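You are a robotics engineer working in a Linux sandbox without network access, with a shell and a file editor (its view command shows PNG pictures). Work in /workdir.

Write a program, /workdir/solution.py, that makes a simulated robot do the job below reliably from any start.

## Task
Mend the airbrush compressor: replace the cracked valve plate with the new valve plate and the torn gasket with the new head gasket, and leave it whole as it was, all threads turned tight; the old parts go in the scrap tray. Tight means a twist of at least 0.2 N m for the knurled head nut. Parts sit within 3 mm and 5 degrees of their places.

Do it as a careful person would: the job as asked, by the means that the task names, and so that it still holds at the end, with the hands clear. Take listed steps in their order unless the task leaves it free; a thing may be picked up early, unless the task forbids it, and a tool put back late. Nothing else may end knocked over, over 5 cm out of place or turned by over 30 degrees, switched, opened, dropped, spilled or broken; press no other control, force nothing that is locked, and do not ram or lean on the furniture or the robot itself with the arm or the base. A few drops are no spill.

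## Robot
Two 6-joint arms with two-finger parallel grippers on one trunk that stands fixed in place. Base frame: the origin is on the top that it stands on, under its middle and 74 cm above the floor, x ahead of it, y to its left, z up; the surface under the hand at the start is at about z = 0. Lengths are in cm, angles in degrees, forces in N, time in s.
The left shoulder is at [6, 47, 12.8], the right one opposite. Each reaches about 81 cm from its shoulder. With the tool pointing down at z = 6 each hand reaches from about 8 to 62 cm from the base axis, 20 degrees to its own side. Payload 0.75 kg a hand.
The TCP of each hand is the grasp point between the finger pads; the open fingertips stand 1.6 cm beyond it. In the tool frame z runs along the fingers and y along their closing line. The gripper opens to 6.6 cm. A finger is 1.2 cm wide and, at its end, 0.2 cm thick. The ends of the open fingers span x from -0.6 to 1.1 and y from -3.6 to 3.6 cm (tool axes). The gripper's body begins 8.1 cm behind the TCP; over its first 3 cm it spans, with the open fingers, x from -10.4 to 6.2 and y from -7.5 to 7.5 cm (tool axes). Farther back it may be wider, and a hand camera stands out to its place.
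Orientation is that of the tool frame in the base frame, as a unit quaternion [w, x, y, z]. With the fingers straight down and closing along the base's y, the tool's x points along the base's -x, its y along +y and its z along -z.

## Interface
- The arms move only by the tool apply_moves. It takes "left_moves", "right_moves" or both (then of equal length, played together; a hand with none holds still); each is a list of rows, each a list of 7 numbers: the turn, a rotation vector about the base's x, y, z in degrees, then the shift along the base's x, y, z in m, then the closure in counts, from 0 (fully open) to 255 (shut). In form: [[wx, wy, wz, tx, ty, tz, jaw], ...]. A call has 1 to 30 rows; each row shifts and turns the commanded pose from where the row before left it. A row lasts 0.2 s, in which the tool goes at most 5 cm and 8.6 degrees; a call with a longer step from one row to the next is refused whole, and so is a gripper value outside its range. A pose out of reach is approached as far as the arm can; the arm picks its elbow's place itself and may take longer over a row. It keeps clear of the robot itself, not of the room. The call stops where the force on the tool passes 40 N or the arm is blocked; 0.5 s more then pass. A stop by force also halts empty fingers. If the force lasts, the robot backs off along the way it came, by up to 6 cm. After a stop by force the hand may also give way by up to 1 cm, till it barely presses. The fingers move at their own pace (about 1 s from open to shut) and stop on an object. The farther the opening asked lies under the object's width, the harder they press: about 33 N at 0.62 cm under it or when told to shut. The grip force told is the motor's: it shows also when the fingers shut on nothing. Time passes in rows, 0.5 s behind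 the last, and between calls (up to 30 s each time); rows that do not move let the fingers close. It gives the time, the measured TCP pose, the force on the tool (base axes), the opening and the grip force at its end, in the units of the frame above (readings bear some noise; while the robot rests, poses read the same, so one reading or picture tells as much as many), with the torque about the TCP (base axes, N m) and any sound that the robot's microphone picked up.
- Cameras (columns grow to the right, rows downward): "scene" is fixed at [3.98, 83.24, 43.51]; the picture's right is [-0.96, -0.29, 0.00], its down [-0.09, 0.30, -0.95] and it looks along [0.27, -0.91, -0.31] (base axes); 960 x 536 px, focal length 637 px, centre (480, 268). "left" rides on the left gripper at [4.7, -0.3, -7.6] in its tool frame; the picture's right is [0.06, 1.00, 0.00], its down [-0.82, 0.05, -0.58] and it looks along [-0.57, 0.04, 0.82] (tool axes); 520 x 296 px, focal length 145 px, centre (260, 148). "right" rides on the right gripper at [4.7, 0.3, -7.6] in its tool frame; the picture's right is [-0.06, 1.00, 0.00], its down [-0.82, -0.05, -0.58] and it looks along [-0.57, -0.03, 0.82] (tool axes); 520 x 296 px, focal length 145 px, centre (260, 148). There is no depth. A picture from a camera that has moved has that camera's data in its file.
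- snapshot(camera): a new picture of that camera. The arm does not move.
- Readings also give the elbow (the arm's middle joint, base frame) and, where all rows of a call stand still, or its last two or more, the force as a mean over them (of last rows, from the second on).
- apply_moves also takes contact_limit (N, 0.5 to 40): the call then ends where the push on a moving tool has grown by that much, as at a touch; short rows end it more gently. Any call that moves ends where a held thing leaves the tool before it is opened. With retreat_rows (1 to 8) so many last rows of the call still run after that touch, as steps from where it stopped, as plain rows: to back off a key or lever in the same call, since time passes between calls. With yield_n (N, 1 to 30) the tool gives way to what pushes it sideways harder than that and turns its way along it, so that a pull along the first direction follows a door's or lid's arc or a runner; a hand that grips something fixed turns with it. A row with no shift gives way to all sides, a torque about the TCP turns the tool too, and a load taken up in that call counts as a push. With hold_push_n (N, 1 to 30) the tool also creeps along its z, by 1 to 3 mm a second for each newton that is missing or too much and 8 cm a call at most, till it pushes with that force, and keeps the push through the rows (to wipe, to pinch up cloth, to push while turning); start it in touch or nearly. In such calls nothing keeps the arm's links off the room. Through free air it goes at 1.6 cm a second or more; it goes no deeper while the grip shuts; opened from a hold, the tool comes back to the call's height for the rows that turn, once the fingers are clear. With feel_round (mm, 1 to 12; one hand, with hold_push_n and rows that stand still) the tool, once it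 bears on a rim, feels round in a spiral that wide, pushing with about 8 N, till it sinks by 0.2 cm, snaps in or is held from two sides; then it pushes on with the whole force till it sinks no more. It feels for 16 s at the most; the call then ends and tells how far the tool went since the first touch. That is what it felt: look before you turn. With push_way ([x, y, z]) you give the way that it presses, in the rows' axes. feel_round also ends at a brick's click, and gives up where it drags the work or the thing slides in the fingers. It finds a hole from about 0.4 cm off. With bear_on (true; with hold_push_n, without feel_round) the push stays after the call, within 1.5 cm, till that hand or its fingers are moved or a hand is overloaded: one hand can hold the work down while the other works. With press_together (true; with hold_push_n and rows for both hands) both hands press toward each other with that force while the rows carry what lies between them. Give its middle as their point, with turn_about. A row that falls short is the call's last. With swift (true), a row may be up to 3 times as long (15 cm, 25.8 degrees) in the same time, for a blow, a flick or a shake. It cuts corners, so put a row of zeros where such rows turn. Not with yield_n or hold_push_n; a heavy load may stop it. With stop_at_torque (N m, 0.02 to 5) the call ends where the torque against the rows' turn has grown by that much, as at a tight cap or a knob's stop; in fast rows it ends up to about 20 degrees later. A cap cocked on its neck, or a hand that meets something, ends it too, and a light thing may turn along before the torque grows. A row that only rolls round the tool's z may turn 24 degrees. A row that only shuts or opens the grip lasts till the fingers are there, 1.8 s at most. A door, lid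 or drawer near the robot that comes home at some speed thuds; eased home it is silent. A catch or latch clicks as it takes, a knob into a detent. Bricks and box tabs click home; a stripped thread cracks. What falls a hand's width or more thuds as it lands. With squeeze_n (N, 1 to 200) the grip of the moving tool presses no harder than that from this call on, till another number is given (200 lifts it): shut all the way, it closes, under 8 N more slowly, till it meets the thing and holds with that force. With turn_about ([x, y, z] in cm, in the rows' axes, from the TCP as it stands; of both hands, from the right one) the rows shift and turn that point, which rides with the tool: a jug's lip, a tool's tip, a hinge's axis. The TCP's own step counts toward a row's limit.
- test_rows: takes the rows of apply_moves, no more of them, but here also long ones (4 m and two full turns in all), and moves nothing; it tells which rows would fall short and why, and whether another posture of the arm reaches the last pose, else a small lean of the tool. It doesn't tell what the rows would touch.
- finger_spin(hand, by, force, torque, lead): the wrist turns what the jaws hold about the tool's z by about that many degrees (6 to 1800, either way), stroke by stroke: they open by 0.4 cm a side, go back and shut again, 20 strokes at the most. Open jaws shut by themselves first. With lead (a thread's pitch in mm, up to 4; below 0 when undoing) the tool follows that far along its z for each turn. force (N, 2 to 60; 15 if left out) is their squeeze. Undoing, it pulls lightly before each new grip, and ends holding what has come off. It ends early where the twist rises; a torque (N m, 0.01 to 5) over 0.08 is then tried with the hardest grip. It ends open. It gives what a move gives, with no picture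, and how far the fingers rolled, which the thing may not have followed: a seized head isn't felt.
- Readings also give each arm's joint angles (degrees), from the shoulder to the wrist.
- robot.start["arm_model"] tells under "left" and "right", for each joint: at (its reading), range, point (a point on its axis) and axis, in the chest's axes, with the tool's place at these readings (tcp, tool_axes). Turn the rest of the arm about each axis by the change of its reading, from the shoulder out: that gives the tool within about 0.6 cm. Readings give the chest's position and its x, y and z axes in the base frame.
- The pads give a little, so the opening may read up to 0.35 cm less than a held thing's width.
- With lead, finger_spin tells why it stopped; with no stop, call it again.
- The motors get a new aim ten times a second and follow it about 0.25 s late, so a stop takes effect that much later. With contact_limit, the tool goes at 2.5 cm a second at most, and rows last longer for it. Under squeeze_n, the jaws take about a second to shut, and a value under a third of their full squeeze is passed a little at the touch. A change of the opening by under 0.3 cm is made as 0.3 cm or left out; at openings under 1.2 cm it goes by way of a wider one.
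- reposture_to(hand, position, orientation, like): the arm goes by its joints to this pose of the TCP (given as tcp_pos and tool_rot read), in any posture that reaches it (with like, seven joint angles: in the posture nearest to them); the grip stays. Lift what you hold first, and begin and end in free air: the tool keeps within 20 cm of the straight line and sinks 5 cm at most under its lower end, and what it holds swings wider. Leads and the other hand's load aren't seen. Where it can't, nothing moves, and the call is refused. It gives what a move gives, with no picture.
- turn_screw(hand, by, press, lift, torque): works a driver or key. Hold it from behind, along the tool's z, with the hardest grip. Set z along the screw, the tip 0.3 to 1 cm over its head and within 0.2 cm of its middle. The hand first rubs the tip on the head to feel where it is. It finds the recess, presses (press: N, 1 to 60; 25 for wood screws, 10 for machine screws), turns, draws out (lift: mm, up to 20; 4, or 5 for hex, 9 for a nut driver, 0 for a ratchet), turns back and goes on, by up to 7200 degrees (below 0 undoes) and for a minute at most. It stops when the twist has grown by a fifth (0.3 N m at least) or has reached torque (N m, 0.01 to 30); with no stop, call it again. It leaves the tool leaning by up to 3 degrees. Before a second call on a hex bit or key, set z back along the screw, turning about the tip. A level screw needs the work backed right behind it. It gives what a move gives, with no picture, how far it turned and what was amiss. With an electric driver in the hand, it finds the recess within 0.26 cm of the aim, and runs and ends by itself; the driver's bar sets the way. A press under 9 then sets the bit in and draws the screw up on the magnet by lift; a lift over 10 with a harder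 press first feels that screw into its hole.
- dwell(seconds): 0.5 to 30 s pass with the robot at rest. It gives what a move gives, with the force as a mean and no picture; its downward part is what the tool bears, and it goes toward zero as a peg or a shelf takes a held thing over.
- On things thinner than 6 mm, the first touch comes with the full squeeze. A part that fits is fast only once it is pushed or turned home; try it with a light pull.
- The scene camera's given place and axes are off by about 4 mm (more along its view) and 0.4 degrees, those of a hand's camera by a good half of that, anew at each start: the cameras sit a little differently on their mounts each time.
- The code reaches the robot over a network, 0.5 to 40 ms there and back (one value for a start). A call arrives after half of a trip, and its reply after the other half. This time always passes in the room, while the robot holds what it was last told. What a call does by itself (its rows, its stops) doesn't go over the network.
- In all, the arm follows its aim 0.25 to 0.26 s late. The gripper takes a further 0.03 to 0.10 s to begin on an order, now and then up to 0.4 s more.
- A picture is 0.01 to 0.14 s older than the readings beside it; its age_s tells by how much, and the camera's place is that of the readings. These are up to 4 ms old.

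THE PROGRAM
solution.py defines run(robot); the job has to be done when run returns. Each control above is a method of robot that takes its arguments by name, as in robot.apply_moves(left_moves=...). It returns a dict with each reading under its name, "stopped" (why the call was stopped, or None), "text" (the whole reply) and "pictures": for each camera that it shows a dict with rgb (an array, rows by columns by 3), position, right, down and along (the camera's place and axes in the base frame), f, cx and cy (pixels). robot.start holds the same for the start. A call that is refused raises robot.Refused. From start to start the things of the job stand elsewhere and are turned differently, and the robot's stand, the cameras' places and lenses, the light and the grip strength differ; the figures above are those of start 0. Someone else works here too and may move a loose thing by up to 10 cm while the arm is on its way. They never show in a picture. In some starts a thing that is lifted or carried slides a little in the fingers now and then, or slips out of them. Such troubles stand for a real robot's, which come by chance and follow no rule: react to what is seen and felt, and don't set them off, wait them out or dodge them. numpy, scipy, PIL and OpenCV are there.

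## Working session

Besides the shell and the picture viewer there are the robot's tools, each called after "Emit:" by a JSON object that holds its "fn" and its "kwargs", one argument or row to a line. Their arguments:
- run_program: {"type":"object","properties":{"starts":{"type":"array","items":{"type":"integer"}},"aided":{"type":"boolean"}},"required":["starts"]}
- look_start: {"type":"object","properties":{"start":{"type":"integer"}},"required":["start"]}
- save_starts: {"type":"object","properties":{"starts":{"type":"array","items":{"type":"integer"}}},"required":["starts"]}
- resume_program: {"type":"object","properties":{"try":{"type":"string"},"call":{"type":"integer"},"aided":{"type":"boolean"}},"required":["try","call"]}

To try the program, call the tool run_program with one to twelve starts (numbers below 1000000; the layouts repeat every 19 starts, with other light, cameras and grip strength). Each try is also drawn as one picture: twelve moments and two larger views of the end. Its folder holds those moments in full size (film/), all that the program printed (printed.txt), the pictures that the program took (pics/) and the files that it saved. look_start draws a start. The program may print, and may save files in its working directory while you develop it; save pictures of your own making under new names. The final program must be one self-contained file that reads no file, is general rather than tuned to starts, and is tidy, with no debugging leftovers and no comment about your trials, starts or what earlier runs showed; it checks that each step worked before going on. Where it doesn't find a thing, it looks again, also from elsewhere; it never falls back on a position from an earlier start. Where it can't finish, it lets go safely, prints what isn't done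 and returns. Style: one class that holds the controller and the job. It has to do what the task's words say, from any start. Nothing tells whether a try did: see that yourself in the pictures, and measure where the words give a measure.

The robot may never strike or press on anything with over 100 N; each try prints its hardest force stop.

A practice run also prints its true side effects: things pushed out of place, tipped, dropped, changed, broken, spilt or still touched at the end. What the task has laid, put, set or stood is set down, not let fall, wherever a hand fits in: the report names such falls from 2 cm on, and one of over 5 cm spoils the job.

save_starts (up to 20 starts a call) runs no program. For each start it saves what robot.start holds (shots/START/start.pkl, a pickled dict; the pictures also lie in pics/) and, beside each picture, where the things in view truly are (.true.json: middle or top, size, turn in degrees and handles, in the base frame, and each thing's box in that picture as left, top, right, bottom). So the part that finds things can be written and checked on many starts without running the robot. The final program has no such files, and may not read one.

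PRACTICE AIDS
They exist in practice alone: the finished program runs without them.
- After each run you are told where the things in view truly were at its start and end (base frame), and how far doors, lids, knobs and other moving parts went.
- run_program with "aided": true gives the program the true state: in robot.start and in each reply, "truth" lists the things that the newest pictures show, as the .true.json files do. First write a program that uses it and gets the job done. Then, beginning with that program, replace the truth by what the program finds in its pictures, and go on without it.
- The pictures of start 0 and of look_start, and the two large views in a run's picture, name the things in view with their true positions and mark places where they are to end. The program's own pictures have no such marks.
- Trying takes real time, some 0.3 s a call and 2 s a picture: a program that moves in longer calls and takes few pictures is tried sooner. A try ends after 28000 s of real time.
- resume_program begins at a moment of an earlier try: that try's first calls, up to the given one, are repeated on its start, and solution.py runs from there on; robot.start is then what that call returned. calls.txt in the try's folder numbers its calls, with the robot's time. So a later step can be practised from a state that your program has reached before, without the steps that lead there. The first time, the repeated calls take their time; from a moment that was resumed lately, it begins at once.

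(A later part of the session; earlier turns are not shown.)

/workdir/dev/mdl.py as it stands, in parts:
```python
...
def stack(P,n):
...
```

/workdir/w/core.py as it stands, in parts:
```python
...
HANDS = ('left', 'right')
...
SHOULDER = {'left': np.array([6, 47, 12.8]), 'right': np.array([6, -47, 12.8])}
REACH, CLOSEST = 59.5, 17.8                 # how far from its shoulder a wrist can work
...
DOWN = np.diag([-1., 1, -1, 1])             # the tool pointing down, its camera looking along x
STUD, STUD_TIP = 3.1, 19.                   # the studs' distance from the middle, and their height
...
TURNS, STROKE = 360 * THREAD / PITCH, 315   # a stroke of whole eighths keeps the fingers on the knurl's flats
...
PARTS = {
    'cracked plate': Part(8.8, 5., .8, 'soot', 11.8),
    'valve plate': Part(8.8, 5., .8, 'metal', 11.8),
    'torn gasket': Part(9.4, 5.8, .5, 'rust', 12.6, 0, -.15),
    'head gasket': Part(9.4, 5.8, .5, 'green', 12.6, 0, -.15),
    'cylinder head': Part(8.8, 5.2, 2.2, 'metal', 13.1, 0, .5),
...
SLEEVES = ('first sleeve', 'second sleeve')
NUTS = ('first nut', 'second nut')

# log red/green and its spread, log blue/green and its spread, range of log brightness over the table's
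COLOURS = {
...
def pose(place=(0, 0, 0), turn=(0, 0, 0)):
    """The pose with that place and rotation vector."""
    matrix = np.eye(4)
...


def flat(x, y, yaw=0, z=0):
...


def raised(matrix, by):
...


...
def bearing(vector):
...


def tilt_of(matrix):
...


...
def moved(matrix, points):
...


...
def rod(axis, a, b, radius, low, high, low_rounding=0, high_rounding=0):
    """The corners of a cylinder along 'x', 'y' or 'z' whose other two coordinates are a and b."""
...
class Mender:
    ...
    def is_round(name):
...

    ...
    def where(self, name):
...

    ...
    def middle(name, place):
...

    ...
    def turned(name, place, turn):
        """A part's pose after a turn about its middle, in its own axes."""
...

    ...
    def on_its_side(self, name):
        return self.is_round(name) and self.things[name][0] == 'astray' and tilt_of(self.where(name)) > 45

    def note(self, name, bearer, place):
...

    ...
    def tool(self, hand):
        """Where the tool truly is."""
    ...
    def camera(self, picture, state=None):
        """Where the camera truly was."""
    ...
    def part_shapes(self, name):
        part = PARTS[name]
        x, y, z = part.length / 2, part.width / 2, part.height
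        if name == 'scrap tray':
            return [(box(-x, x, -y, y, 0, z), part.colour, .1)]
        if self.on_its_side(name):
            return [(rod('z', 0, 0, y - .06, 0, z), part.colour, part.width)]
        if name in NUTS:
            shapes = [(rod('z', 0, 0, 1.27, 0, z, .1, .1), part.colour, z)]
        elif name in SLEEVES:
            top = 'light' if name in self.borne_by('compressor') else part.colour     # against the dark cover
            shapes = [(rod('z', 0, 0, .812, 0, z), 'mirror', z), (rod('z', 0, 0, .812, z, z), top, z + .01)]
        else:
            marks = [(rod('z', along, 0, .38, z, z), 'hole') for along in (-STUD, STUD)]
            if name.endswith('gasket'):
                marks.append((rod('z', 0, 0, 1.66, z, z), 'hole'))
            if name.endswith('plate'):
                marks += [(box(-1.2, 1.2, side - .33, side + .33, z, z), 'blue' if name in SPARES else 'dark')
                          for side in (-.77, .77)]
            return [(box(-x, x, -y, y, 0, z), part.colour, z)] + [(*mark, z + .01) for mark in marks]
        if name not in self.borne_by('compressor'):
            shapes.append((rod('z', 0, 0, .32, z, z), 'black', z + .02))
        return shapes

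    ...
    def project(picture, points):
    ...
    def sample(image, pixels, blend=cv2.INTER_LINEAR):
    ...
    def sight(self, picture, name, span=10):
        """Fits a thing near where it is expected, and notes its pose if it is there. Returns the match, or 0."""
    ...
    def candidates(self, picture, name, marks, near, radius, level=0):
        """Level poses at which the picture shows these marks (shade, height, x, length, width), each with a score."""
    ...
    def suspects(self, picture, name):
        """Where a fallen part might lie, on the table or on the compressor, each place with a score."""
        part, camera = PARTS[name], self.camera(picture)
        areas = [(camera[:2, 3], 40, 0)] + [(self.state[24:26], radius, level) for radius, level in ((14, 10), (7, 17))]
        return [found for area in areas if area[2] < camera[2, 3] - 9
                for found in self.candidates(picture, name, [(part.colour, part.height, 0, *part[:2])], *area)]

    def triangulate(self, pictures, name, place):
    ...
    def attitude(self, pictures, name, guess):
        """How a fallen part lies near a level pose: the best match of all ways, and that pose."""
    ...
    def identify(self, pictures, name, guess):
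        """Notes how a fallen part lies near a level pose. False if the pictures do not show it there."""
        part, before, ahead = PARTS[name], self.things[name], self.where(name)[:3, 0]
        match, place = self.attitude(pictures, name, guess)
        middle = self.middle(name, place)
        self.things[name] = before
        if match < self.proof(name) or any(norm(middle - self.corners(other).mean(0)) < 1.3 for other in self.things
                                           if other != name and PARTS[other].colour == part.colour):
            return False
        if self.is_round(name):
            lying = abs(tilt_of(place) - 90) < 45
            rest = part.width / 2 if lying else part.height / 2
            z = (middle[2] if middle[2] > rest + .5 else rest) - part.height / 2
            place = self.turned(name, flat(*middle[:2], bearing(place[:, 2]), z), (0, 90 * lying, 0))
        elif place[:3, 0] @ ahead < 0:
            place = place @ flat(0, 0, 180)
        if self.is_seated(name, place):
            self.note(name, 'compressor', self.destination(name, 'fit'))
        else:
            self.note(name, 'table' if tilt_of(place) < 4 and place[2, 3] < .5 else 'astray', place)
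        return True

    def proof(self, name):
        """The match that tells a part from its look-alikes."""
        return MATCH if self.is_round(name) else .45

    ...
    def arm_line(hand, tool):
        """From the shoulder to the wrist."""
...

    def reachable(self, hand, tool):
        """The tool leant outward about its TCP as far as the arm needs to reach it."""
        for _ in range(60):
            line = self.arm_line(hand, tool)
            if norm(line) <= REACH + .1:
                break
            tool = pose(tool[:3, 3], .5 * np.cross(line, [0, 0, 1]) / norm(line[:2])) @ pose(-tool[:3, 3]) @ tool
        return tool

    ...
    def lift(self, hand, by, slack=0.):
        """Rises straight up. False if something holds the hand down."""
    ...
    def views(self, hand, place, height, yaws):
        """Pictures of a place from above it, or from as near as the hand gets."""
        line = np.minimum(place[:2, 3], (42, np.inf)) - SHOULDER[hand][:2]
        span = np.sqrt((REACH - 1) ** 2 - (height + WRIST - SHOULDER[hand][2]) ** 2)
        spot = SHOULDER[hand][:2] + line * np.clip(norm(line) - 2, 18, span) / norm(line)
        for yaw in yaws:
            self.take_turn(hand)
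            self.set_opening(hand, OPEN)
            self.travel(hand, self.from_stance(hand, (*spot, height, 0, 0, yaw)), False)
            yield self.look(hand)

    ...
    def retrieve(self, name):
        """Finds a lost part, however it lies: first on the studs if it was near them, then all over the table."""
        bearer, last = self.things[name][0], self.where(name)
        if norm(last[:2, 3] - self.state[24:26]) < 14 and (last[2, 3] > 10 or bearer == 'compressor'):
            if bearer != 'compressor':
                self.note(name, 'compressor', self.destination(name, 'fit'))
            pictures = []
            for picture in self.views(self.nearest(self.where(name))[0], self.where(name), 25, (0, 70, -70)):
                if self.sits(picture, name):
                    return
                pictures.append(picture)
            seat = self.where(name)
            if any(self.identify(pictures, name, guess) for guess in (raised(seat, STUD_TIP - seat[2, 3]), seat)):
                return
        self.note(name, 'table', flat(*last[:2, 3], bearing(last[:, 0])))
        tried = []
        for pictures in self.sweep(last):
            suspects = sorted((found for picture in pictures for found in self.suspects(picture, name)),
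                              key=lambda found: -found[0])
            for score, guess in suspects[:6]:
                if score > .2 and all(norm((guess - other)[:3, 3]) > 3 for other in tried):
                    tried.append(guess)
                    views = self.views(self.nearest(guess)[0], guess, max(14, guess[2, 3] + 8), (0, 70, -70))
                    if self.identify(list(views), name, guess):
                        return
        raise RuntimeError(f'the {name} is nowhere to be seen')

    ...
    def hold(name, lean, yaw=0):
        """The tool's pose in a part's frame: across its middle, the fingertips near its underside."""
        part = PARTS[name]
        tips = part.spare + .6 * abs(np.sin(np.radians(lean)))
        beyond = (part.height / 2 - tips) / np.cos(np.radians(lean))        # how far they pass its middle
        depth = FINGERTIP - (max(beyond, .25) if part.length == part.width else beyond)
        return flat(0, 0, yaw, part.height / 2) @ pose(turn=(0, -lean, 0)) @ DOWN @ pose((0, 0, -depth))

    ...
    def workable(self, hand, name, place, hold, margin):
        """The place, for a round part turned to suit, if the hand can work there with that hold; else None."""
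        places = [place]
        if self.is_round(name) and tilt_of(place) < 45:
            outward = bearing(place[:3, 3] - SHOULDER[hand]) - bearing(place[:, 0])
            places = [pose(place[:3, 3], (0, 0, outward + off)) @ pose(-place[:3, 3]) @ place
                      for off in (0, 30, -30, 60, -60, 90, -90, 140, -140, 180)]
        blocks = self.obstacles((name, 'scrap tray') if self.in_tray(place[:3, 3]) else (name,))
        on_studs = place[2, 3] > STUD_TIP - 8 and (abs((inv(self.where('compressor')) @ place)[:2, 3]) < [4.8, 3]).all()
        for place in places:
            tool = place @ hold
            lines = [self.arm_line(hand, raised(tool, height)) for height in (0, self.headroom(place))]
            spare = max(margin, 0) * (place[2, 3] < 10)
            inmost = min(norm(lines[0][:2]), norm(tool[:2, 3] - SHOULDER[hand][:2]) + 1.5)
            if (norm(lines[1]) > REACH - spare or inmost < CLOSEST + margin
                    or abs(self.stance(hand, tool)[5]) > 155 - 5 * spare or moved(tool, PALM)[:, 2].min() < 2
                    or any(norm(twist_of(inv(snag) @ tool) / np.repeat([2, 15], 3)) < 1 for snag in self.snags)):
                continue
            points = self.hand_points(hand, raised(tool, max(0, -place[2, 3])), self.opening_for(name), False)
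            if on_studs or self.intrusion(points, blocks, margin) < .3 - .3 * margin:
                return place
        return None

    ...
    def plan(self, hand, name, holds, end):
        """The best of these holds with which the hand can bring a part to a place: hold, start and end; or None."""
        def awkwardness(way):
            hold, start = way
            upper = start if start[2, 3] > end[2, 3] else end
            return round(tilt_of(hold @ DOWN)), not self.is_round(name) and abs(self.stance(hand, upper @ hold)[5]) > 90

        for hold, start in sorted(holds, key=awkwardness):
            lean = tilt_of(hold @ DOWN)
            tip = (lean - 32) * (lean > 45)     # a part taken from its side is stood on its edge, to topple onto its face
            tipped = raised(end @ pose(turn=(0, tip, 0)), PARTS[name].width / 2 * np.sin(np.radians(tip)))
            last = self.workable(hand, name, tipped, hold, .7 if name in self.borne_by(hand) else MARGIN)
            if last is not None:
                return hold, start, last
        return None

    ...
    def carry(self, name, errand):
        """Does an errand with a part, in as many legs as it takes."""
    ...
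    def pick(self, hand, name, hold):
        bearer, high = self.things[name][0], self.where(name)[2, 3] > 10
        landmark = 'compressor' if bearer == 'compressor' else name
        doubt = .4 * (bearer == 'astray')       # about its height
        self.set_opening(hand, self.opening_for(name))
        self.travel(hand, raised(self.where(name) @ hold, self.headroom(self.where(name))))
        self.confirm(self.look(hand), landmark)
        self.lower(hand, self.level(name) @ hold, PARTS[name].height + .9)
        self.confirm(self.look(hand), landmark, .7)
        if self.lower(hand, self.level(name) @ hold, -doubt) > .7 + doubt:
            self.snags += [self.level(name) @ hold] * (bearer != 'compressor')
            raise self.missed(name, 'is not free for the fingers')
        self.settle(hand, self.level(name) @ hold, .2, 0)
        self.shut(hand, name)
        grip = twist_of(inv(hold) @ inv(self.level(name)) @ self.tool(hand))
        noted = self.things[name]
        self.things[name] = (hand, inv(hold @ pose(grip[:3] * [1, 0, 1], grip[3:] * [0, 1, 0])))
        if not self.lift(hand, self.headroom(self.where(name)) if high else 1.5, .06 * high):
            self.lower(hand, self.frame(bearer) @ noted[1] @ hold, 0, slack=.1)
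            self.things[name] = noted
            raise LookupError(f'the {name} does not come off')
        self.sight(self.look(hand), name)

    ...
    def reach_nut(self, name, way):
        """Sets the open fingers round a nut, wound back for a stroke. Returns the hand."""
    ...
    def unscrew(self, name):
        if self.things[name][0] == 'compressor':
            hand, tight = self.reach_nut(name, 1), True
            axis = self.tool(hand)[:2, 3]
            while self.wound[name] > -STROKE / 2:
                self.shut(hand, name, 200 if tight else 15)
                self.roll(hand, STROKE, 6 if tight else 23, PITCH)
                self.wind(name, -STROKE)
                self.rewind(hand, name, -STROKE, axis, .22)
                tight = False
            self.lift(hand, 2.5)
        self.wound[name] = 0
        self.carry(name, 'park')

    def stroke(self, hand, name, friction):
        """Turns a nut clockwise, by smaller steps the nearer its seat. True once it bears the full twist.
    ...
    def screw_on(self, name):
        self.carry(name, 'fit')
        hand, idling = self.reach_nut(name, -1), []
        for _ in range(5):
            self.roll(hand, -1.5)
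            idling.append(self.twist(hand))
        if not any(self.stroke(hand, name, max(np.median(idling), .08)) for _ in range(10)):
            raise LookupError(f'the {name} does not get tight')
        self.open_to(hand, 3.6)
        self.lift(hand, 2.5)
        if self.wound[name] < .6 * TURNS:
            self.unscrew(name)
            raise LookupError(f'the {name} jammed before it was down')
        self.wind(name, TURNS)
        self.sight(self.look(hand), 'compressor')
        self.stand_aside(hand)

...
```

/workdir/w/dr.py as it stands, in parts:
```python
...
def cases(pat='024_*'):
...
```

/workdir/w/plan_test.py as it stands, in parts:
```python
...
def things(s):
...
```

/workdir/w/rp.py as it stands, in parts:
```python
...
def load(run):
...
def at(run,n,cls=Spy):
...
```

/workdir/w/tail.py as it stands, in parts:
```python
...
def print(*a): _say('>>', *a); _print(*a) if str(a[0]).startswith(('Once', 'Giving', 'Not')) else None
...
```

View /workdir/m.png

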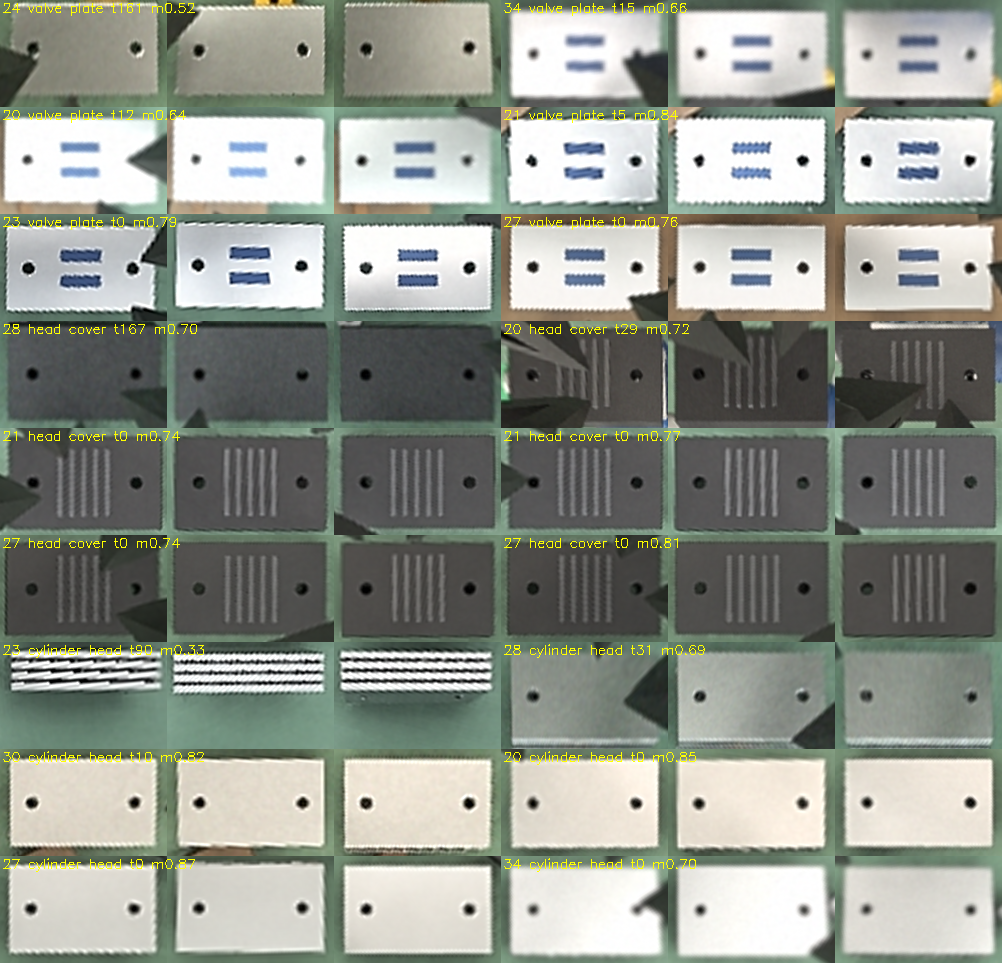

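```bash
cd /workdir/w; cat > fs.py <<'E'
from dr import *
from multiprocessing import Pool
def amp(m,p,name,place,wave):
    face=np.stack(np.meshgrid(*[np.arange(-1.5,1.51,.1)]*2,[PARTS[name].height]),-1)[:,:,0]
    g=np.log(m.sample(p['rgb'][...,0],m.project(p,moved(inv(m.camera(p))@place,face)))+8)
    w=np.outer(*[np.hanning(31)]*2); g=(g-np.average(g,weights=w))
    return abs(np.average(g*np.exp(2j*np.pi*face[...,:2]@wave),weights=w))
W={'valve plate':np.array([0,1/1.54]),'head cover':np.array([1/.68,0])}
def one(c):
    mp=[at(c['run'],n) for n in c['ns']]; m=mp[-1][0]; P=[p for _,p in mp]; name=c['name']
    guess=flat(*c['c'][:2],c['yaw'],max(0,c['c'][2]-PARTS[name].height/2))
    match,place=m.attitude(P,name,guess)
    return '%s %s t%d m%.2f '%(c['run'],name,c['tilt'],match)+' | '.join(str(np.array([100*amp(m,p,name,place,W[name]*k) for p in P[-3:]]).round(1)) for k in (.93,1,1.07))
def two(run):
    L=load(run); out=[]
    for n,s in L['shots'].items():
        if n<0: continue
        T=s['mem']['things']
        for name in W:
            if name in T and T[name][0]=='table' and len([o for o in out if o[0]==name])<12:
                sh=L['shots'][-n]; v=T[name][1][:3,3]-sh['position']; d=norm(v)
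                if 15<d<30 and v@sh['along']/d>.8 and -v[2]/d>.8:
                    m,p=at(run,n)
                    if m.sight(p,name)>.55: out.append((name,round(d),round(100*amp(m,p,name,m.where(name),W[name]),1)))
    return run+' '+' '.join('%s%d:%.1f'%(a[0],b,c) for a,b,c in sorted(out))
if __name__=='__main__':
    C=[c for c in cases() if c['name'] in W]; C.sort(key=lambda c:(c['name'],-c['tilt']))
    for l in Pool(2).map(one,C): print(l)
    for l in Pool(2).map(two,[d.split('/')[-1] for d in sorted(glob.glob('/workdir/runs/02[45]_*'))]): print(l)
E
time python3 fs.py
```

```text
024_start28 head cover t167 m0.70 [0.3 0.6 0.3] | [0.4 0.5 0.3] | [0.4 0.4 0.3]
024_start20 head cover t29 m0.72 [8.3 9.5 8.1] | [8.1 9.1 8. ] | [7.  7.6 7. ]
024_start21 head cover t0 m0.74 [10.4 11.8 10.2] | [10.4 11.8 10.1] | [ 9.1 10.5  8.9]
024_start21 head cover t0 m0.77 [10.6 11.8 10.3] | [10.4 11.9 10.3] | [ 9.  10.5  9. ]
024_start27 head cover t0 m0.74 [ 8.9  9.7 10.4] | [ 8.9  9.9 10.4] | [7.9 8.8 9.2]
024_start27 head cover t0 m0.81 [ 9.4  9.6 10.8] | [ 9.5  9.6 10.8] | [8.5 8.4 9.6]
024_start30 head cover t0 m0.79 [10.2 10.4 11.3] | [10.2 10.3 11.2] | [9.  8.9 9.8]
024_start30 head cover t0 m0.78 [10.2 10.2 11.6] | [10.4 10.  11.5] | [ 9.3  8.7 10. ]
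024_start34 head cover t0 m0.66 [4.5 5.  5. ] | [4.4 4.9 5. ] | [3.8 4.2 4.5]
024_start24 valve plate t161 m0.52 [0.2 0.6 0.5] | [0.2 0.4 0.4] | [0.1 0.3 0.3]
024_start34 valve plate t15 m0.66 [19.  22.1 22.7] | [19.1 22.4 22.7] | [18.7 22.  22.1]
024_start20 valve plate t12 m0.64 [17.4 14.1 24.1] | [17.6 14.3 24.5] | [17.4 14.1 24.2]
024_start21 valve plate t5 m0.84 [27.8 21.2 29.7] | [28.4 21.5 30.2] | [28.3 21.2 29.9]
024_start23 valve plate t0 m0.79 [31.6 33.4 30.9] | [32.  33.9 31.3] | [31.5 33.7 31. ]
024_start27 valve plate t0 m0.76 [27.2 27.9 27.5] | [27.6 28.3 27.9] | [27.3 27.9 27.6]
024_start28 valve plate t0 m0.66 [36.6 20.5 28.9] | [36.  19.2 28.9] | [34.4 18.2 28.2]
024_start30 valve plate t0 m0.73 [23.5 23.6 28.5] | [24.  24.  28.9] | [23.9 23.7 28.6]
024_start32 valve plate t0 m0.79 [29.5 28.3 28.3] | [30.  28.7 28.7] | [29.6 28.4 28.3]
024_start37 valve plate t0 m0.71 [29.1 24.7 24.5] | [28.3 23.7 24.9] | [26.9 22.3 24.6]
024_start20 h15:10.5 h30:6.5
024_start21 h15:10.6 h16:9.9 h22:10.2 h23:10.3 h23:10.4 h23:10.4 h23:11.8 h23:11.8 h24:10.2 h25:10.5 v23:16.6 v25:1.1
024_start23 h16:9.3 v16:30.5
024_start24 v26:1.8
024_start27 h16:10.3 h17:11.0 h20:9.9 h20:10.4 h24:9.2 h25:9.2
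024_start28 
024_start30 h15:9.8 h16:10.1 h18:10.0 h20:10.3 h20:10.3 h20:11.3 h24:10.6 h25:10.6
024_start32 
024_start34 h24:4.4 h27:3.1 h27:3.2 h27:3.2 h27:3.3 h27:3.3 h27:3.3 h27:3.3 h27:3.4 h28:3.1 h30:2.6 h30:2.7
024_start37 h15:8.6
025_start40 
025_start41 
025_start42 h15:10.0 v16:29.8
025_start43 h15:11.6
025_start45 h26:8.4 v15:1.8 v15:28.7
025_start47 h15:9.3
real	0m19.824s
user	0m33.566s
sys	0m1.349s
```

```bash
cd /workdir/w; cat > jt.py <<'E'
import pickle,sys,glob,numpy as np
np.set_printoptions(precision=0,suppress=True,linewidth=200)
for d in sorted(glob.glob('/workdir/runs/'+sys.argv[1])):
    L=pickle.load(open(d+'/log.pkl','rb'))['log']
    for h in ('left','right'):
        J=np.array([r[h+'_joint angles'] for n,k,kw,r in L if h+'_joint angles' in r]); N=[n for n,k,kw,r in L if h+'_joint angles' in r]
        k=abs(J[:,5]).argmin()
        print(d[-11:],h,'min',J.min(0),'max',J.max(0),'least pitch',N[k],J[k])
E
python3 jt.py '025*'; python3 - <<'E'
import pickle
s=pickle.load(open('/workdir/shots/0/start.pkl','rb'));print(s['arm_model']['left'])
E
```

```text
025_start40 left min [   6.  -22.    0.   36.   -2.   43. -163.] max [ 96.  36.   0. 144.  13. 116. 153.] least pitch 501 [ 64.  -9.   0. 144.  -1.  43.  10.]
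025_start40 right min [ -13.  -37.    0.   32.   -6.   31. -153.] max [175.  51.   0. 145.  33. 117. 162.] least pitch 199 [ 73.  -4.   0. 140.  -1.  31.   3.]
025_start41 left min [   6.  -22.    0.   34.    0.   42. -161.] max [ 90.  34.   0. 148.  13. 116. 155.] least pitch 721 [ 21. -12.   0. 148.   1.  42. -57.]
025_start41 right min [   6.  -22.    0.   33.   -8.   48. -156.] max [ 86.  38.   0. 136.  14. 124. 160.] least pitch 291 [ 86.   6.   0. 127.   0.  48. -31.]
025_start42 left min [  6. -21.   0.  41.  -0.  50. -98.] max [ 79.  32.   0. 121.  13. 115. 100.] least pitch 715 [ 48.   8.   0. 121.   2.  50. -52.]
025_start42 right min [   6.  -32.    0.   16.  -42.    4. -158.] max [104.  45.   0. 149.  48. 116. 169.] least pitch 1648 [ 62.   1.   0. 142.  -3.   4.   5.]
025_start43 left min [   7.  -22.    0.   33.   -0.   41. -165.] max [ 88.  38.   0. 142.  14. 115. 159.] least pitch 412 [ 64.  -6.   0. 142.  -0.  41. -62.]
025_start43 right min [   6.  -22.    0.   30.  -68.    2. -162.] max [ 90.  41.   0. 150.  14. 125. 161.] least pitch 349 [ 78.  -5.   0. 149. -20.   2.  16.]
025_start45 left min [   7.  -29.    0.   39.  -17.   34. -164.] max [ 88.  51.   0. 144.  35. 115. 161.] least pitch 735 [  50.   -2.    0.  139.   34.   34. -134.]
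025_start45 right min [   0.  -21.    0.   41.  -10.   49. -128.] max [ 86.  30.   0. 115.  14. 116. 140.] least pitch 671 [ 46.  20.   0. 105.   9.  49. -56.]
025_start47 left min [   7.  -22.    0.   34.  -15.   40. -165.] max [ 92.  37.   0. 144.  14. 116. 160.] least pitch 204 [ 64.  -6.   0. 142.  -2.  40.   0.]
025_start47 right min [   5.  -23.    0.   32.   -0.   52. -104.] max [ 77.  30.   0. 122.  14. 125. 118.] least pitch 669 [ 39.   8.   0. 122.   4.  52. 117.]
{'at': [60.14, 24.81, 0.01, 31.01, 0.03, 125.39, 59.85], 'range': [[-175.0, 175.0], [-104.0, 70.0], [0.0, 0.0], [2.0, 178.0], [-175.0, 175.0], [-105.0, 126.0], [-175.0, 175.0]], 'point': [[6.0, 47.0, -4.8], [6.0, 47.0, 0.0], [6.0, 47.0, 0.0], [14.96, 31.39, 24.73], [23.2, 17.04, 35.97], [27.32, 9.87, 41.58], [27.21, 10.06, 31.11]], 'axis': [[0.0, 0.0, -1.0], [0.8672, 0.4979, 0.0], [0.0, 0.0, 0.0], [0.8672, 0.4979, 0.0], [-0.412, 0.7175, -0.5617], [0.8673, 0.4977, -0.0004], [0.0109, -0.0182, 0.9998]], 'slides': [False, False, False, False, False, False, False], 'tcp': [27.11, 10.23, 21.61], 'tool_axes': [[-0.9999, 0.0045, 0.0102], [0.0046, 0.9998, 0.0182], [-0.0101, 0.0182, -0.9998]]}
```

```bash
cd /workdir/w; python3 - <<'E'
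s=open('core.py').read()
def rep(a,b,n=1):
    global s
    assert s.count(a)==n,(s.count(a),a)
    s=s.replace(a,b)
rep("""NUTS = ('first nut', 'second nut')
""","""NUTS = ('first nut', 'second nut')
STRIPES = {'valve plate': (0, .65), 'head cover': (1.42, 0)}        # reeds or ribs per cm, by which a top is known
""")
rep("""        return self.is_round(name) and self.things[name][0] == 'astray' and tilt_of(self.where(name)) > 45
""","""        return self.is_round(name) and self.things[name][0] == 'astray' and abs(tilt_of(self.where(name)) - 90) < 45

    def upside_down(self, name):
        bearer, place = self.things[name]
        return tilt_of(DOWN @ place if bearer in HANDS else place) > 120
""")
rep("""        if self.on_its_side(name):
            return [(rod('z', 0, 0, y - .06, 0, z), part.colour, part.width)]
        if name in NUTS:""","""        if self.on_its_side(name):
            return [(rod('z', 0, 0, y - .06, 0, z), part.colour, part.width)]
        face = 0 if self.upside_down(name) else z
        if name in NUTS:""")
rep("""            marks = [(rod('z', along, 0, .38, z, z), 'hole') for along in (-STUD, STUD)]
            if name.endswith('gasket'):
                marks.append((rod('z', 0, 0, 1.66, z, z), 'hole'))
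            if name.endswith('plate'):""","""            marks = [(rod('z', along, 0, .38, face, face), 'hole') for along in (-STUD, STUD)]
            if name.endswith('gasket'):
                marks.append((rod('z', 0, 0, 1.66, face, face), 'hole'))
            if name.endswith('plate') and face:""")
rep("""shapes.append((rod('z', 0, 0, .32, z, z), 'black', z + .02))""","""shapes.append((rod('z', 0, 0, .32, face, face), 'black', z + .02))""")
rep("""        return [found for area in areas if area[2] < camera[2, 3] - 9
                for found in self.candidates(picture, name, [(part.colour, part.height, 0, *part[:2])], *area)]
""","""        found = [candidate for area in areas if area[2] < camera[2, 3] - 9
                 for candidate in self.candidates(picture, name, [(part.colour, part.height, 0, *part[:2])], *area)]
        return [(score, place) for score, place in found if 0 < place[0, 3] < 50 and norm(place[:2, 3]) > 8]
""")
rep("""        part, before, ahead = PARTS[name], self.things[name], self.where(name)[:3, 0]
""","""        part, before, last = PARTS[name], self.things[name], self.where(name)
""")
rep("""            place = self.turned(name, flat(*middle[:2], bearing(place[:, 2]), z), (0, 90 * lying, 0))
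        elif place[:3, 0] @ ahead < 0:
            place = place @ flat(0, 0, 180)
""","""            place = self.turned(name, flat(*middle[:2], bearing(place[:, 2]), z), (0, 90 * lying, 0))
            overturned = name in NUTS and place[:3, 2] @ last[:3, 2] < 0        # its two faces look alike
        else:
            place = place @ flat(0, 0, 180 * (place[:3, 0] @ last[:3, 0] < 0))
            overturned = name in STRIPES and np.median([self.stripes(picture, name, place) for picture in pictures]) < .015
        place = self.turned(name, place, (180 * overturned, 0, 0))
""")
rep("""    def proof(self, name):""","""    def stripes(self, picture, name, place):
        \"\"\"The contrast with which a part's reeds or ribs show on its upper face.\"\"\"
        face = np.stack(np.meshgrid(*[np.linspace(-1.5, 1.5, 31)] * 2, [PARTS[name].height]), -1)[:, :, 0]
        pixels = self.project(picture, moved(inv(self.camera(picture)) @ place, face))
        light, weights = np.log(self.sample(picture['rgb'][..., 0], pixels) + 8), np.outer(*[np.hanning(31)] * 2)
        light -= np.average(light, weights=weights)
        return abs(np.average(light * np.exp(2j * np.pi * face[..., :2] @ STRIPES[name]), weights=weights))

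    def proof(self, name):""")
rep("""    def reachable(self, hand, tool):""","""    def bend(self, hand, tool):
        \"\"\"How far the wrist bends the hand down off the forearm's line.\"\"\"
        line = self.arm_line(hand, tool)
        span = norm(line[:2])
        forearm = bearing((span, line[2])) - np.degrees(np.arccos(min(norm(line) / (REACH + 1), 1)))
        return forearm - bearing((tool[:2, 2] @ line[:2] / span, tool[2, 2]))

    def reachable(self, hand, tool):""")
rep("""        line = np.minimum(place[:2, 3], (42, np.inf)) - SHOULDER[hand][:2]
""","""        line = (np.clip(place[0, 3], 16, 42), place[1, 3]) - SHOULDER[hand][:2]
""")
rep("""        self.note(name, 'table', flat(*last[:2, 3], bearing(last[:, 0])))
""","""        self.note(name, 'table', raised(last, -last[2, 3]))
""")
rep("""        beyond = (part.height / 2 - tips) / np.cos(np.radians(lean))        # how far they pass its middle
""","""        beyond = (part.height / 2 - tips) / abs(np.cos(np.radians(lean)))   # how far they pass its middle
""")
rep("""        if self.is_round(name) and tilt_of(place) < 45:
""","""        if self.is_round(name) and not (self.on_its_side(name) and tilt_of(place) > 75):
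""")
rep("""            if (norm(lines[1]) > REACH - spare or inmost < CLOSEST + margin
""","""            if (norm(lines[1]) > REACH - spare or inmost < CLOSEST + margin or not 15 < self.bend(hand, tool) < 120
""")
rep("""        if self.on_its_side(name):
            ways = [(self.hold(name, lean * sign, 90 - 90 * sign), self.turned(name, start, (flip, 0, 0)) @ flat(0, 0, spin))
                    for lean in (64, 56, 76, 90) for spin in (0, 25, -25) for flip in (0, 180) for sign in (1, -1)]
        else:""","""        if self.on_its_side(name):
            ways = [(self.hold(name, lean * sign, 90 - 90 * sign), start @ flat(0, 0, spin))
                    for lean in (64, 56, 76, 90) for spin in (0, 25, -25) for sign in (1, -1)]
        elif self.upside_down(name):            # by one end, to be tipped over the other
            ways = [(flat(1.3 - PARTS[name].length / 2, 0) @ self.hold(name, 134 * sign, 90 - 90 * sign),
                     start @ flat(0, 0, spin)) for spin in (0, 180) for sign in (1, -1)]
        else:""")
rep("""            lean = tilt_of(hold @ DOWN)
            tip = (lean - 32) * (lean > 45)     # a part taken from its side is stood on its edge, to topple onto its face
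            tipped = raised(end @ pose(turn=(0, tip, 0)), PARTS[name].width / 2 * np.sin(np.radians(tip)))
""","""            # A part that was not taken from its top is stood on its edge, to topple over.
            lean, edge = tilt_of(hold @ DOWN), PARTS[name].length / 2
            tip = (lean - 32) * (lean > 50) if self.is_round(name) else max(lean - 60, 0)
            tipped = end @ pose((edge, 0, 0), (0, tip, 0)) @ flat(-edge, 0)
""")
rep("""            self.things[name] = noted
            raise LookupError(f'the {name} does not come off')""","""            self.things[name] = noted
            self.wound[name] = max(self.wound.get(name, 0), 0)      # a nut is still on its thread
            raise LookupError(f'the {name} does not come off')""")
rep("""        if self.things[name][0] == 'compressor':
            hand, tight = self.reach_nut(name, 1), True""","""        if self.things[name][0] == 'compressor' and self.wound[name] > -STROKE / 2:
            hand, tight = self.reach_nut(name, 1), True""")
rep("""            self.lift(hand, 2.5)
        self.wound[name] = 0
        self.carry(name, 'park')
""","""            self.lift(hand, 2.5)
        self.carry(name, 'park')
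""")
rep("""        self.carry(name, 'fit')
        hand, idling""","""        if self.things[name][0] != 'compressor':
            self.wound[name] = 0
            self.carry(name, 'fit')
        hand, idling""")
rep("""        if not any(self.stroke(hand, name, max(np.median(idling), .08)) for _ in range(10)):
            raise LookupError(f'the {name} does not get tight')
""","""        while not self.stroke(hand, name, max(np.median(idling), .08)):
            if self.wound[name] > 1.5 * TURNS:      # a nut that fell may be upside down, and then takes no thread
                self.carry(name, 'park')
                self.note(name, 'astray', self.turned(name, self.where(name), (180, 0, 0)))
                raise LookupError(f'the {name} does not get tight this way up')
""")
open('core.py','w').write(s)
E
awk 'length>125{print FILENAME": "FNR": "length}' core.py; time python3 dp.py; cat plan_test.py
```

```text
start20 902 head cover tilt 29 at [23.2 -3.1 19.1] rank [] NOT SUSPECTED
start21 405 head cover tilt 0 at [  7.2 -23.3   0.6] rank [0] 0.74 table tilt 0 err [-0.1  0.2 -0.1] | tier 0 right lean 0 tool 0 yaw -32 0s
start21 846 head cover tilt 0 at [  7.2 -23.7   0.6] rank [0] 0.82 table tilt 1 err [-0.2 -0.1 -0.2] | tier 0 right lean 0 tool 1 yaw -32 0s
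start27 363 head cover tilt 0 at [15.4 16.   0.6] rank [0] 0.69 table tilt 1 err [-0.2 -0.2  0.1] | tier 0 left lean 4 tool 4 yaw 21 0s
start27 849 head cover tilt 0 at [12.8 12.1  0.6] rank [0] 0.82 table tilt 1 err [-0.1 -0.2 -0. ] | tier 0 left lean 4 tool 3 yaw 30 0s
start28 371 head cover tilt 167 at [15.9 20.8  1. ] rank [0] 0.74 astray tilt 166 err [0.3 0.  0.2] | NO PLAN 0s
start30 337 head cover tilt 0 at [11.9 18.3  0.6] rank [0] 0.76 table tilt 1 err [ 0.2  0.  -0.1] | tier 0 left lean 4 tool 4 yaw 27 0s
start30 748 head cover tilt 0 at [11.7 18.4  0.6] rank [0] 0.82 table tilt 1 err [ 0.4  0.1 -0.2] | tier 0 left lean 0 tool 1 yaw 28 0s
start34 324 head cover tilt 0 at [39.  19.6  0.6] rank [0] 0.71 table tilt 1 err [ 0.3 -0.3  0. ] | tier 0 left lean 4 tool 4 yaw 51 0s
start20 765 head gasket tilt 176 at [35.4 16.3  0.7] rank [0] 0.55 astray tilt 6 err [ 0.5 -0.9 -0.1] | tier 0 left lean 0 tool 6 yaw -81 0s
start21 753 head gasket tilt 180 at [ 33.7 -14.4   2.5] rank [0] 0.52 astray tilt 1 err [-0.2 -0.1 -0.1] | tier 2 right lean 0 tool 1 yaw 125 0s
start23 866 head gasket tilt 5 at [26.4  9.7  0.7] rank [0] 0.54 table tilt 4 err [-0.5  0.6 -0.1] | tier 0 left lean 4 tool 3 yaw -6 0s
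start24 676 head gasket tilt 4 at [36.1 16.5  0.7] rank [0] 0.64 astray tilt 6 err [-0.2 -0.2 -0.1] | tier 2 left lean 0 tool 6 yaw 107 0s
start27 719 head gasket tilt 0 at [37.1 26.7  1.9] rank [0] 0.55 astray tilt 1 err [-0.1 -0.1 -0.1] | tier 0 left lean 0 tool 1 yaw -68 0s
start28 810 head gasket tilt 0 at [38.7 29.9  1.9] rank [0] 0.51 astray tilt 2 err [0.4 0.3 0.1] | tier 0 left lean 8 tool 8 yaw 117 0s
start30 684 head gasket tilt 0 at [38.4 26.3  1.9] rank [0] 0.55 astray tilt 1 err [ 0.3  0.3 -0.1] | tier 0 left lean 8 tool 8 yaw 106 0s
start32 729 head gasket tilt 0 at [37.3 19.2  1.9] rank [0] 0.56 astray tilt 1 err [-0.2  0.2  0.2] | tier 0 left lean 0 tool 1 yaw -55 0s
start34 780 head gasket tilt 0 at [31.2  7.4 13.4] rank [1] 0.23 astray tilt 14 err [ 0.4 -0.   1.1] | tier 0 left lean 0 tool 14 yaw 25 0s
start37 492 torn gasket tilt 11 at [28.4  7.3 18.2] rank [3] 0.13 astray tilt 10 err [ 0.   0.3 -0. ] | tier 0 left lean 8 tool 3 yaw -37 0s
start20 799 cylinder head tilt 0 at [  7.7 -21.6   1.1] rank [0] 0.91 table tilt 1 err [-0.5 -0.4  0. ] | tier 0 right lean 8 tool 9 yaw 148 0s
start23 542 cylinder head tilt 90 at [8.5 3.3 2.6] rank [] NOT SUSPECTED
start27 750 cylinder head tilt 0 at [17.4 20.   1.1] rank [1] 0.70 table tilt 2 err [-0.1 -0.2 -0. ] | tier 2 left lean 4 tool 3 yaw -17 0s
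start28 840 cylinder head tilt 31 at [ 7.  15.   2.3] rank [1] 0.68 astray tilt 32 err [ 0.4 -0.2 -0. ] | tier 2 left lean 16 tool 36 yaw -133 0s
start30 716 cylinder head tilt 10 at [21.3 22.9  1.5] rank [0] 0.92 astray tilt 13 err [0.4 0.2 0. ] | tier 0 left lean 12 tool 18 yaw -24 0s
start34 811 cylinder head tilt 0 at [14.2 25.7  1.1] rank [0] 0.87 astray tilt 7 err [ 0.3 -0.3 -0.2] | tier 0 left lean 0 tool 7 yaw 38 0s
start37 688 cylinder head tilt 0 at [41.5 19.7  1.1] rank [0] 0.86 astray tilt 4 err [ 0.   0.4 -0. ] | tier 0 left lean 4 tool 5 yaw 79 0s
start21 113 first nut tilt 0 at [20.7 17.5  0.7] rank [0] 0.70 table tilt 0 err [-0.  -0.3 -0. ] | tier 0 left lean 0 tool 0 yaw -60 0s
start21 196 second nut tilt 0 at [ 15.5 -18.3   0.7] rank [0] 0.74 table tilt 0 err [-0.3 -0.2 -0.1] | tier 0 right lean 12 tool 12 yaw 0 0s
start21 981 first nut tilt 0 at [21.  17.7  0.7] rank [0] 0.74 table tilt 0 err [ 0.1 -0.1 -0. ] | tier 0 left lean 0 tool 0 yaw -60 0s
start21 1071 second nut tilt 0 at [ 28.7 -31.3   1.6] rank [0] 0.46 table tilt 0 err [-0.3 -0.2 -1. ] | tier 0 right lean 12 tool 12 yaw 0 0s
start23 242 second nut tilt 0 at [ 33.1 -43.9   0.7] rank [0] 0.80 table tilt 0 err [ 0.2  0.3 -0. ] | tier 0 right lean 8 tool 8 yaw 0 0s
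start24 107 first nut tilt 0 at [14.7  8.4  0.7] rank [0] 0.77 table tilt 0 err [-0.4 -0.1 -0. ] | tier 0 left lean 0 tool 0 yaw -30 0s
start24 787 first nut tilt 0 at [17.7  2.6  1.5] rank [0] 0.75 astray tilt 0 err [-0.4 -0.3 -0.3] | tier 0 left lean 0 tool 0 yaw -140 0s
start24 820 second nut tilt 90 at [ 19.3 -19.    1.2] rank [0] 0.41 astray tilt 90 err [-0.5 -0.   0.1] | tier 0 right lean 56 tool 34 yaw 109 0s
start28 234 second nut tilt 90 at [10.2 16.7  1.2] rank [0] 0.53 astray tilt 90 err [ 0.3 -0.1  0.1] | tier 0 left lean 64 tool 26 yaw 146 0s
start32 394 second nut tilt 0 at [ 20.8 -23.6   0.7] rank [0] 0.76 table tilt 0 err [ 0.2  0.1 -0. ] | tier 0 right lean 0 tool 0 yaw 0 0s
start34 116 first nut tilt 169 at [27.8  6.5 17. ] rank [2] 0.54 astray tilt 0 err [ 0.2 -0.1  0.1] | tier 0 left lean 4 tool 4 yaw 0 0s
start34 193 second nut tilt 86 at [12.8 17.9  1.3] rank [0] 0.50 astray tilt 90 err [-0.1  0.  -0. ] | tier 0 left lean 64 tool 26 yaw -16 0s
start37 113 first nut tilt 90 at [15.5 17.6  1.2] rank [0] 0.31 astray tilt 90 err [-0.5  0.4  0.1] | tier 0 left lean 64 tool 26 yaw 7 0s
start37 194 second nut tilt 0 at [20.2 21.7  0.7] rank [0] 0.77 table tilt 0 err [ 0.   0.1 -0. ] | tier 0 left lean 4 tool 4 yaw 0 0s
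start20 734 valve plate tilt 12 at [27.1 21.4  1.5] rank [0] 0.71 astray tilt 15 err [ 0.6 -0.9  0.4] | tier 0 left lean 4 tool 11 yaw -30 0s
start21 718 valve plate tilt 5 at [27.9 14.5  0.8] rank [0] 0.82 astray tilt 4 err [-0.1 -0.1  0. ] | tier 2 left lean 12 tool 8 yaw -81 0s
start23 754 valve plate tilt 0 at [20.1 10.2  0.4] rank [0] 0.79 table tilt 1 err [-0.4  0.6 -0.1] | tier 0 left lean 0 tool 1 yaw -10 0s
start24 645 valve plate tilt 161 at [14.5  5.6  1.2] rank [0] 0.78 astray tilt 154 err [-0.4 -0.5 -0. ] | NO PLAN 0s
start27 692 valve plate tilt 0 at [27.7 28.4  2. ] rank [0] 0.74 astray tilt 1 err [-0.1 -0.1 -0. ] | tier 0 left lean 0 tool 1 yaw -60 0s
start28 779 valve plate tilt 0 at [27.8  5.5 19.4] rank [1] 0.13 NOT IDENTIFIED 0.25
start30 656 valve plate tilt 0 at [29.5 28.8  2. ] rank [0] 0.71 astray tilt 3 err [ 0.3  0.2 -0.1] | tier 0 left lean 8 tool 9 yaw 110 0s
start32 699 valve plate tilt 0 at [28.1 20.6  2. ] rank [0] 0.66 astray tilt 1 err [-0.1  0.1  0.1] | tier 0 left lean 0 tool 1 yaw -46 0s
start34 746 valve plate tilt 15 at [35.7 16.3  1.7] rank [0] 0.54 astray tilt 17 err [ 0.4 -0.3  0.1] | NO PLAN 0s
start37 622 valve plate tilt 0 at [28.4  7.5 19.4] rank [2] 0.21 astray tilt 34 err [0.3 0.4 1.1] | tier 0 left lean 8 tool 35 yaw -35 0s
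start21 951 first sleeve tilt 90 at [21.7  4.3  0.7] rank [0] 0.72 astray tilt 90 err [-0.2  0.   0.1] | tier 3 left lean 76 tool 28 yaw 146 0s
start23 291 first sleeve tilt 90 at [ 23.2 -14.6   0.7] rank [0] 0.68 astray tilt 90 err [-0.3  0.4  0.1] | tier 0 right lean 90 tool 25 yaw -11 0s
start24 248 second sleeve tilt 90 at [ 16.2 -22.7   0.7] rank [0] 0.76 astray tilt 90 err [-0.3  0.1  0.1] | tier 0 right lean 56 tool 34 yaw 75 0s
start27 264 first sleeve tilt 0 at [ 0.9 13.3  0.6] rank [0] 0.87 table tilt 0 err [-0.1 -0.2  0. ] | tier 0 left lean 8 tool 8 yaw 90 0s
start27 327 second sleeve tilt 90 at [ 22.2 -16.8   0.7] rank [0] 0.66 astray tilt 90 err [-0.3 -0.2  0.1] | tier 2 right lean 64 tool 35 yaw 116 0s
start30 265 first sleeve tilt 90 at [5.5 1.3 0.7] rank [] NOT SUSPECTED
start30 298 second sleeve tilt 90 at [ 14.4 -12.1   0.7] rank [0] 0.70 astray tilt 90 err [0.1 0.2 0.1] | tier 0 right lean 90 tool 0 yaw 5 0s
start32 423 first sleeve tilt 180 at [23.7 -7.7  0.6] rank [0] 0.87 table tilt 0 err [0.1 0.2 0. ] | tier 0 right lean 12 tool 12 yaw -30 0s
start32 456 second sleeve tilt 0 at [ 25.7 -17.1   0.6] rank [0] 0.88 table tilt 0 err [0.1 0.1 0. ] | tier 0 right lean 12 tool 12 yaw 0 0s
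start32 781 second sleeve tilt 0 at [ 25.  -16.9   0.6] rank [0] 0.89 table tilt 0 err [0.2 0.1 0. ] | tier 0 right lean 8 tool 8 yaw 0 0s
start37 233 first sleeve tilt 90 at [11.7 23.6  0.7] rank [0] 0.69 astray tilt 90 err [-0.3  0.1  0.1] | tier 0 left lean 56 tool 34 yaw 126 0s
start37 271 second sleeve tilt 0 at [ 9.  17.   0.6] rank [0] 0.85 table tilt 0 err [-0.2  0.   0. ] | tier 0 left lean 0 tool 0 yaw 0 0s
start37 2257 second sleeve tilt 0 at [ 8.7 17.6  0.6] rank [0] 0.84 table tilt 0 err [-0.1  0.2  0. ] | tier 0 left lean 0 tool 0 yaw 0 0s
from off import *
import json,random
def things(s):
    T={}
    for c in ('scene','left','right'):
        for x in json.load(open(f'/workdir/shots/{s}/pics/000_{c}.true.json'))['things']:
            if 'size' in x and 'centre' in x: T[x['name']]=x
    T.setdefault('scrap tray',dict(centre=[33,-25,1.3],yaw=-100,size=[15,19,2.5])); return T
class P(Mender):
    def take_turn(s,h): pass
    def jit(s): return flat(*s.rng.normal(0,.25,2),s.rng.normal(0,1.2),s.rng.normal(0,.15))
    def pick(s,hand,name,hold): s.things[name]=(hand,inv(hold)); s.o.append('%s%s%d'%(name.split()[0][:3]+name.split()[1][:1],':'+hand[0],round(tilt_of(hold@DOWN))))
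    def set_down(s,hand,name,place,t=False): s.things[name]=('table',place@s.jit()); s.o[-1]+='(%.0f,%.0f)'%tuple(place[:2,3])
    def put_in_tray(s,hand,name,place): s.note(name,'scrap tray',place)
    def put_on_studs(s,hand,name,place): s.note(name,'compressor',place)
def sim(k,seed=0,move=False):
    T=things(k); m=P(Fake(k)); m.rng=np.random.default_rng(seed); m.o=[]
    c=T['head cover']; m.state[24:]=*(np.array(c['centre'][:2])+m.rng.normal(0,.3,2)),c['yaw']; m.located=True
    for n in SPARES: m.things[n]=('table',flat(*T[n]['centre'][:2],c['yaw']+wrap(T[n]['yaw']-c['yaw'],180),1.6))
    t=T['scrap tray']; m.things['scrap tray']=('table',flat(*t['centre'][:2],t['yaw']+90))
    m.free[:]=True
    for n in ('spares board','scrap tray'):
        t=T[n]; w=moved(inv(flat(*t['centre'][:2],t['yaw'])),GRID)[...,:2]; m.free&=(abs(w)>np.array(t['size'][:2])/2+.5).any(-1)
    m.free&=GRID[...,0]<46; m.free&=norm(GRID[...,:2],axis=-1)>7
    for st in m.steps()[1:]:
        name=st[2]; errand=st[3] if len(st)>3 else 'park' if st[1]==m.unscrew else 'scrap' if st[1]==m.scrap else 'fit'
        if move and m.things[name][0]=='table':
            for _ in range(50):
                p=pose((*m.rng.normal(0,5,2),0))@m.where(name)@flat(0,0,m.rng.normal(0,15)); x,y=np.array(PARTS[name][:2])/2
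                if m.intrusion(moved(p,lattice((-x,0,x),(-y,0,y),(0,))),m.obstacles((name,)),1.5)<0 and norm((p-m.where(name))[:2,3])<10: m.things[name]=('table',p); break
        try: m.carry(name,errand)
        except Exception as e: m.o.append('FAIL %s at %s'%(e,twist_of(m.where(name)))); break
    return m
if __name__=='__main__':
  for k in range(19):
    t=time.time(); m=sim(k); print(k,' '.join(m.o),'%.0fs'%(time.time()-t))
real	0m34.853s
user	1m4.808s
sys	0m0.590s
```

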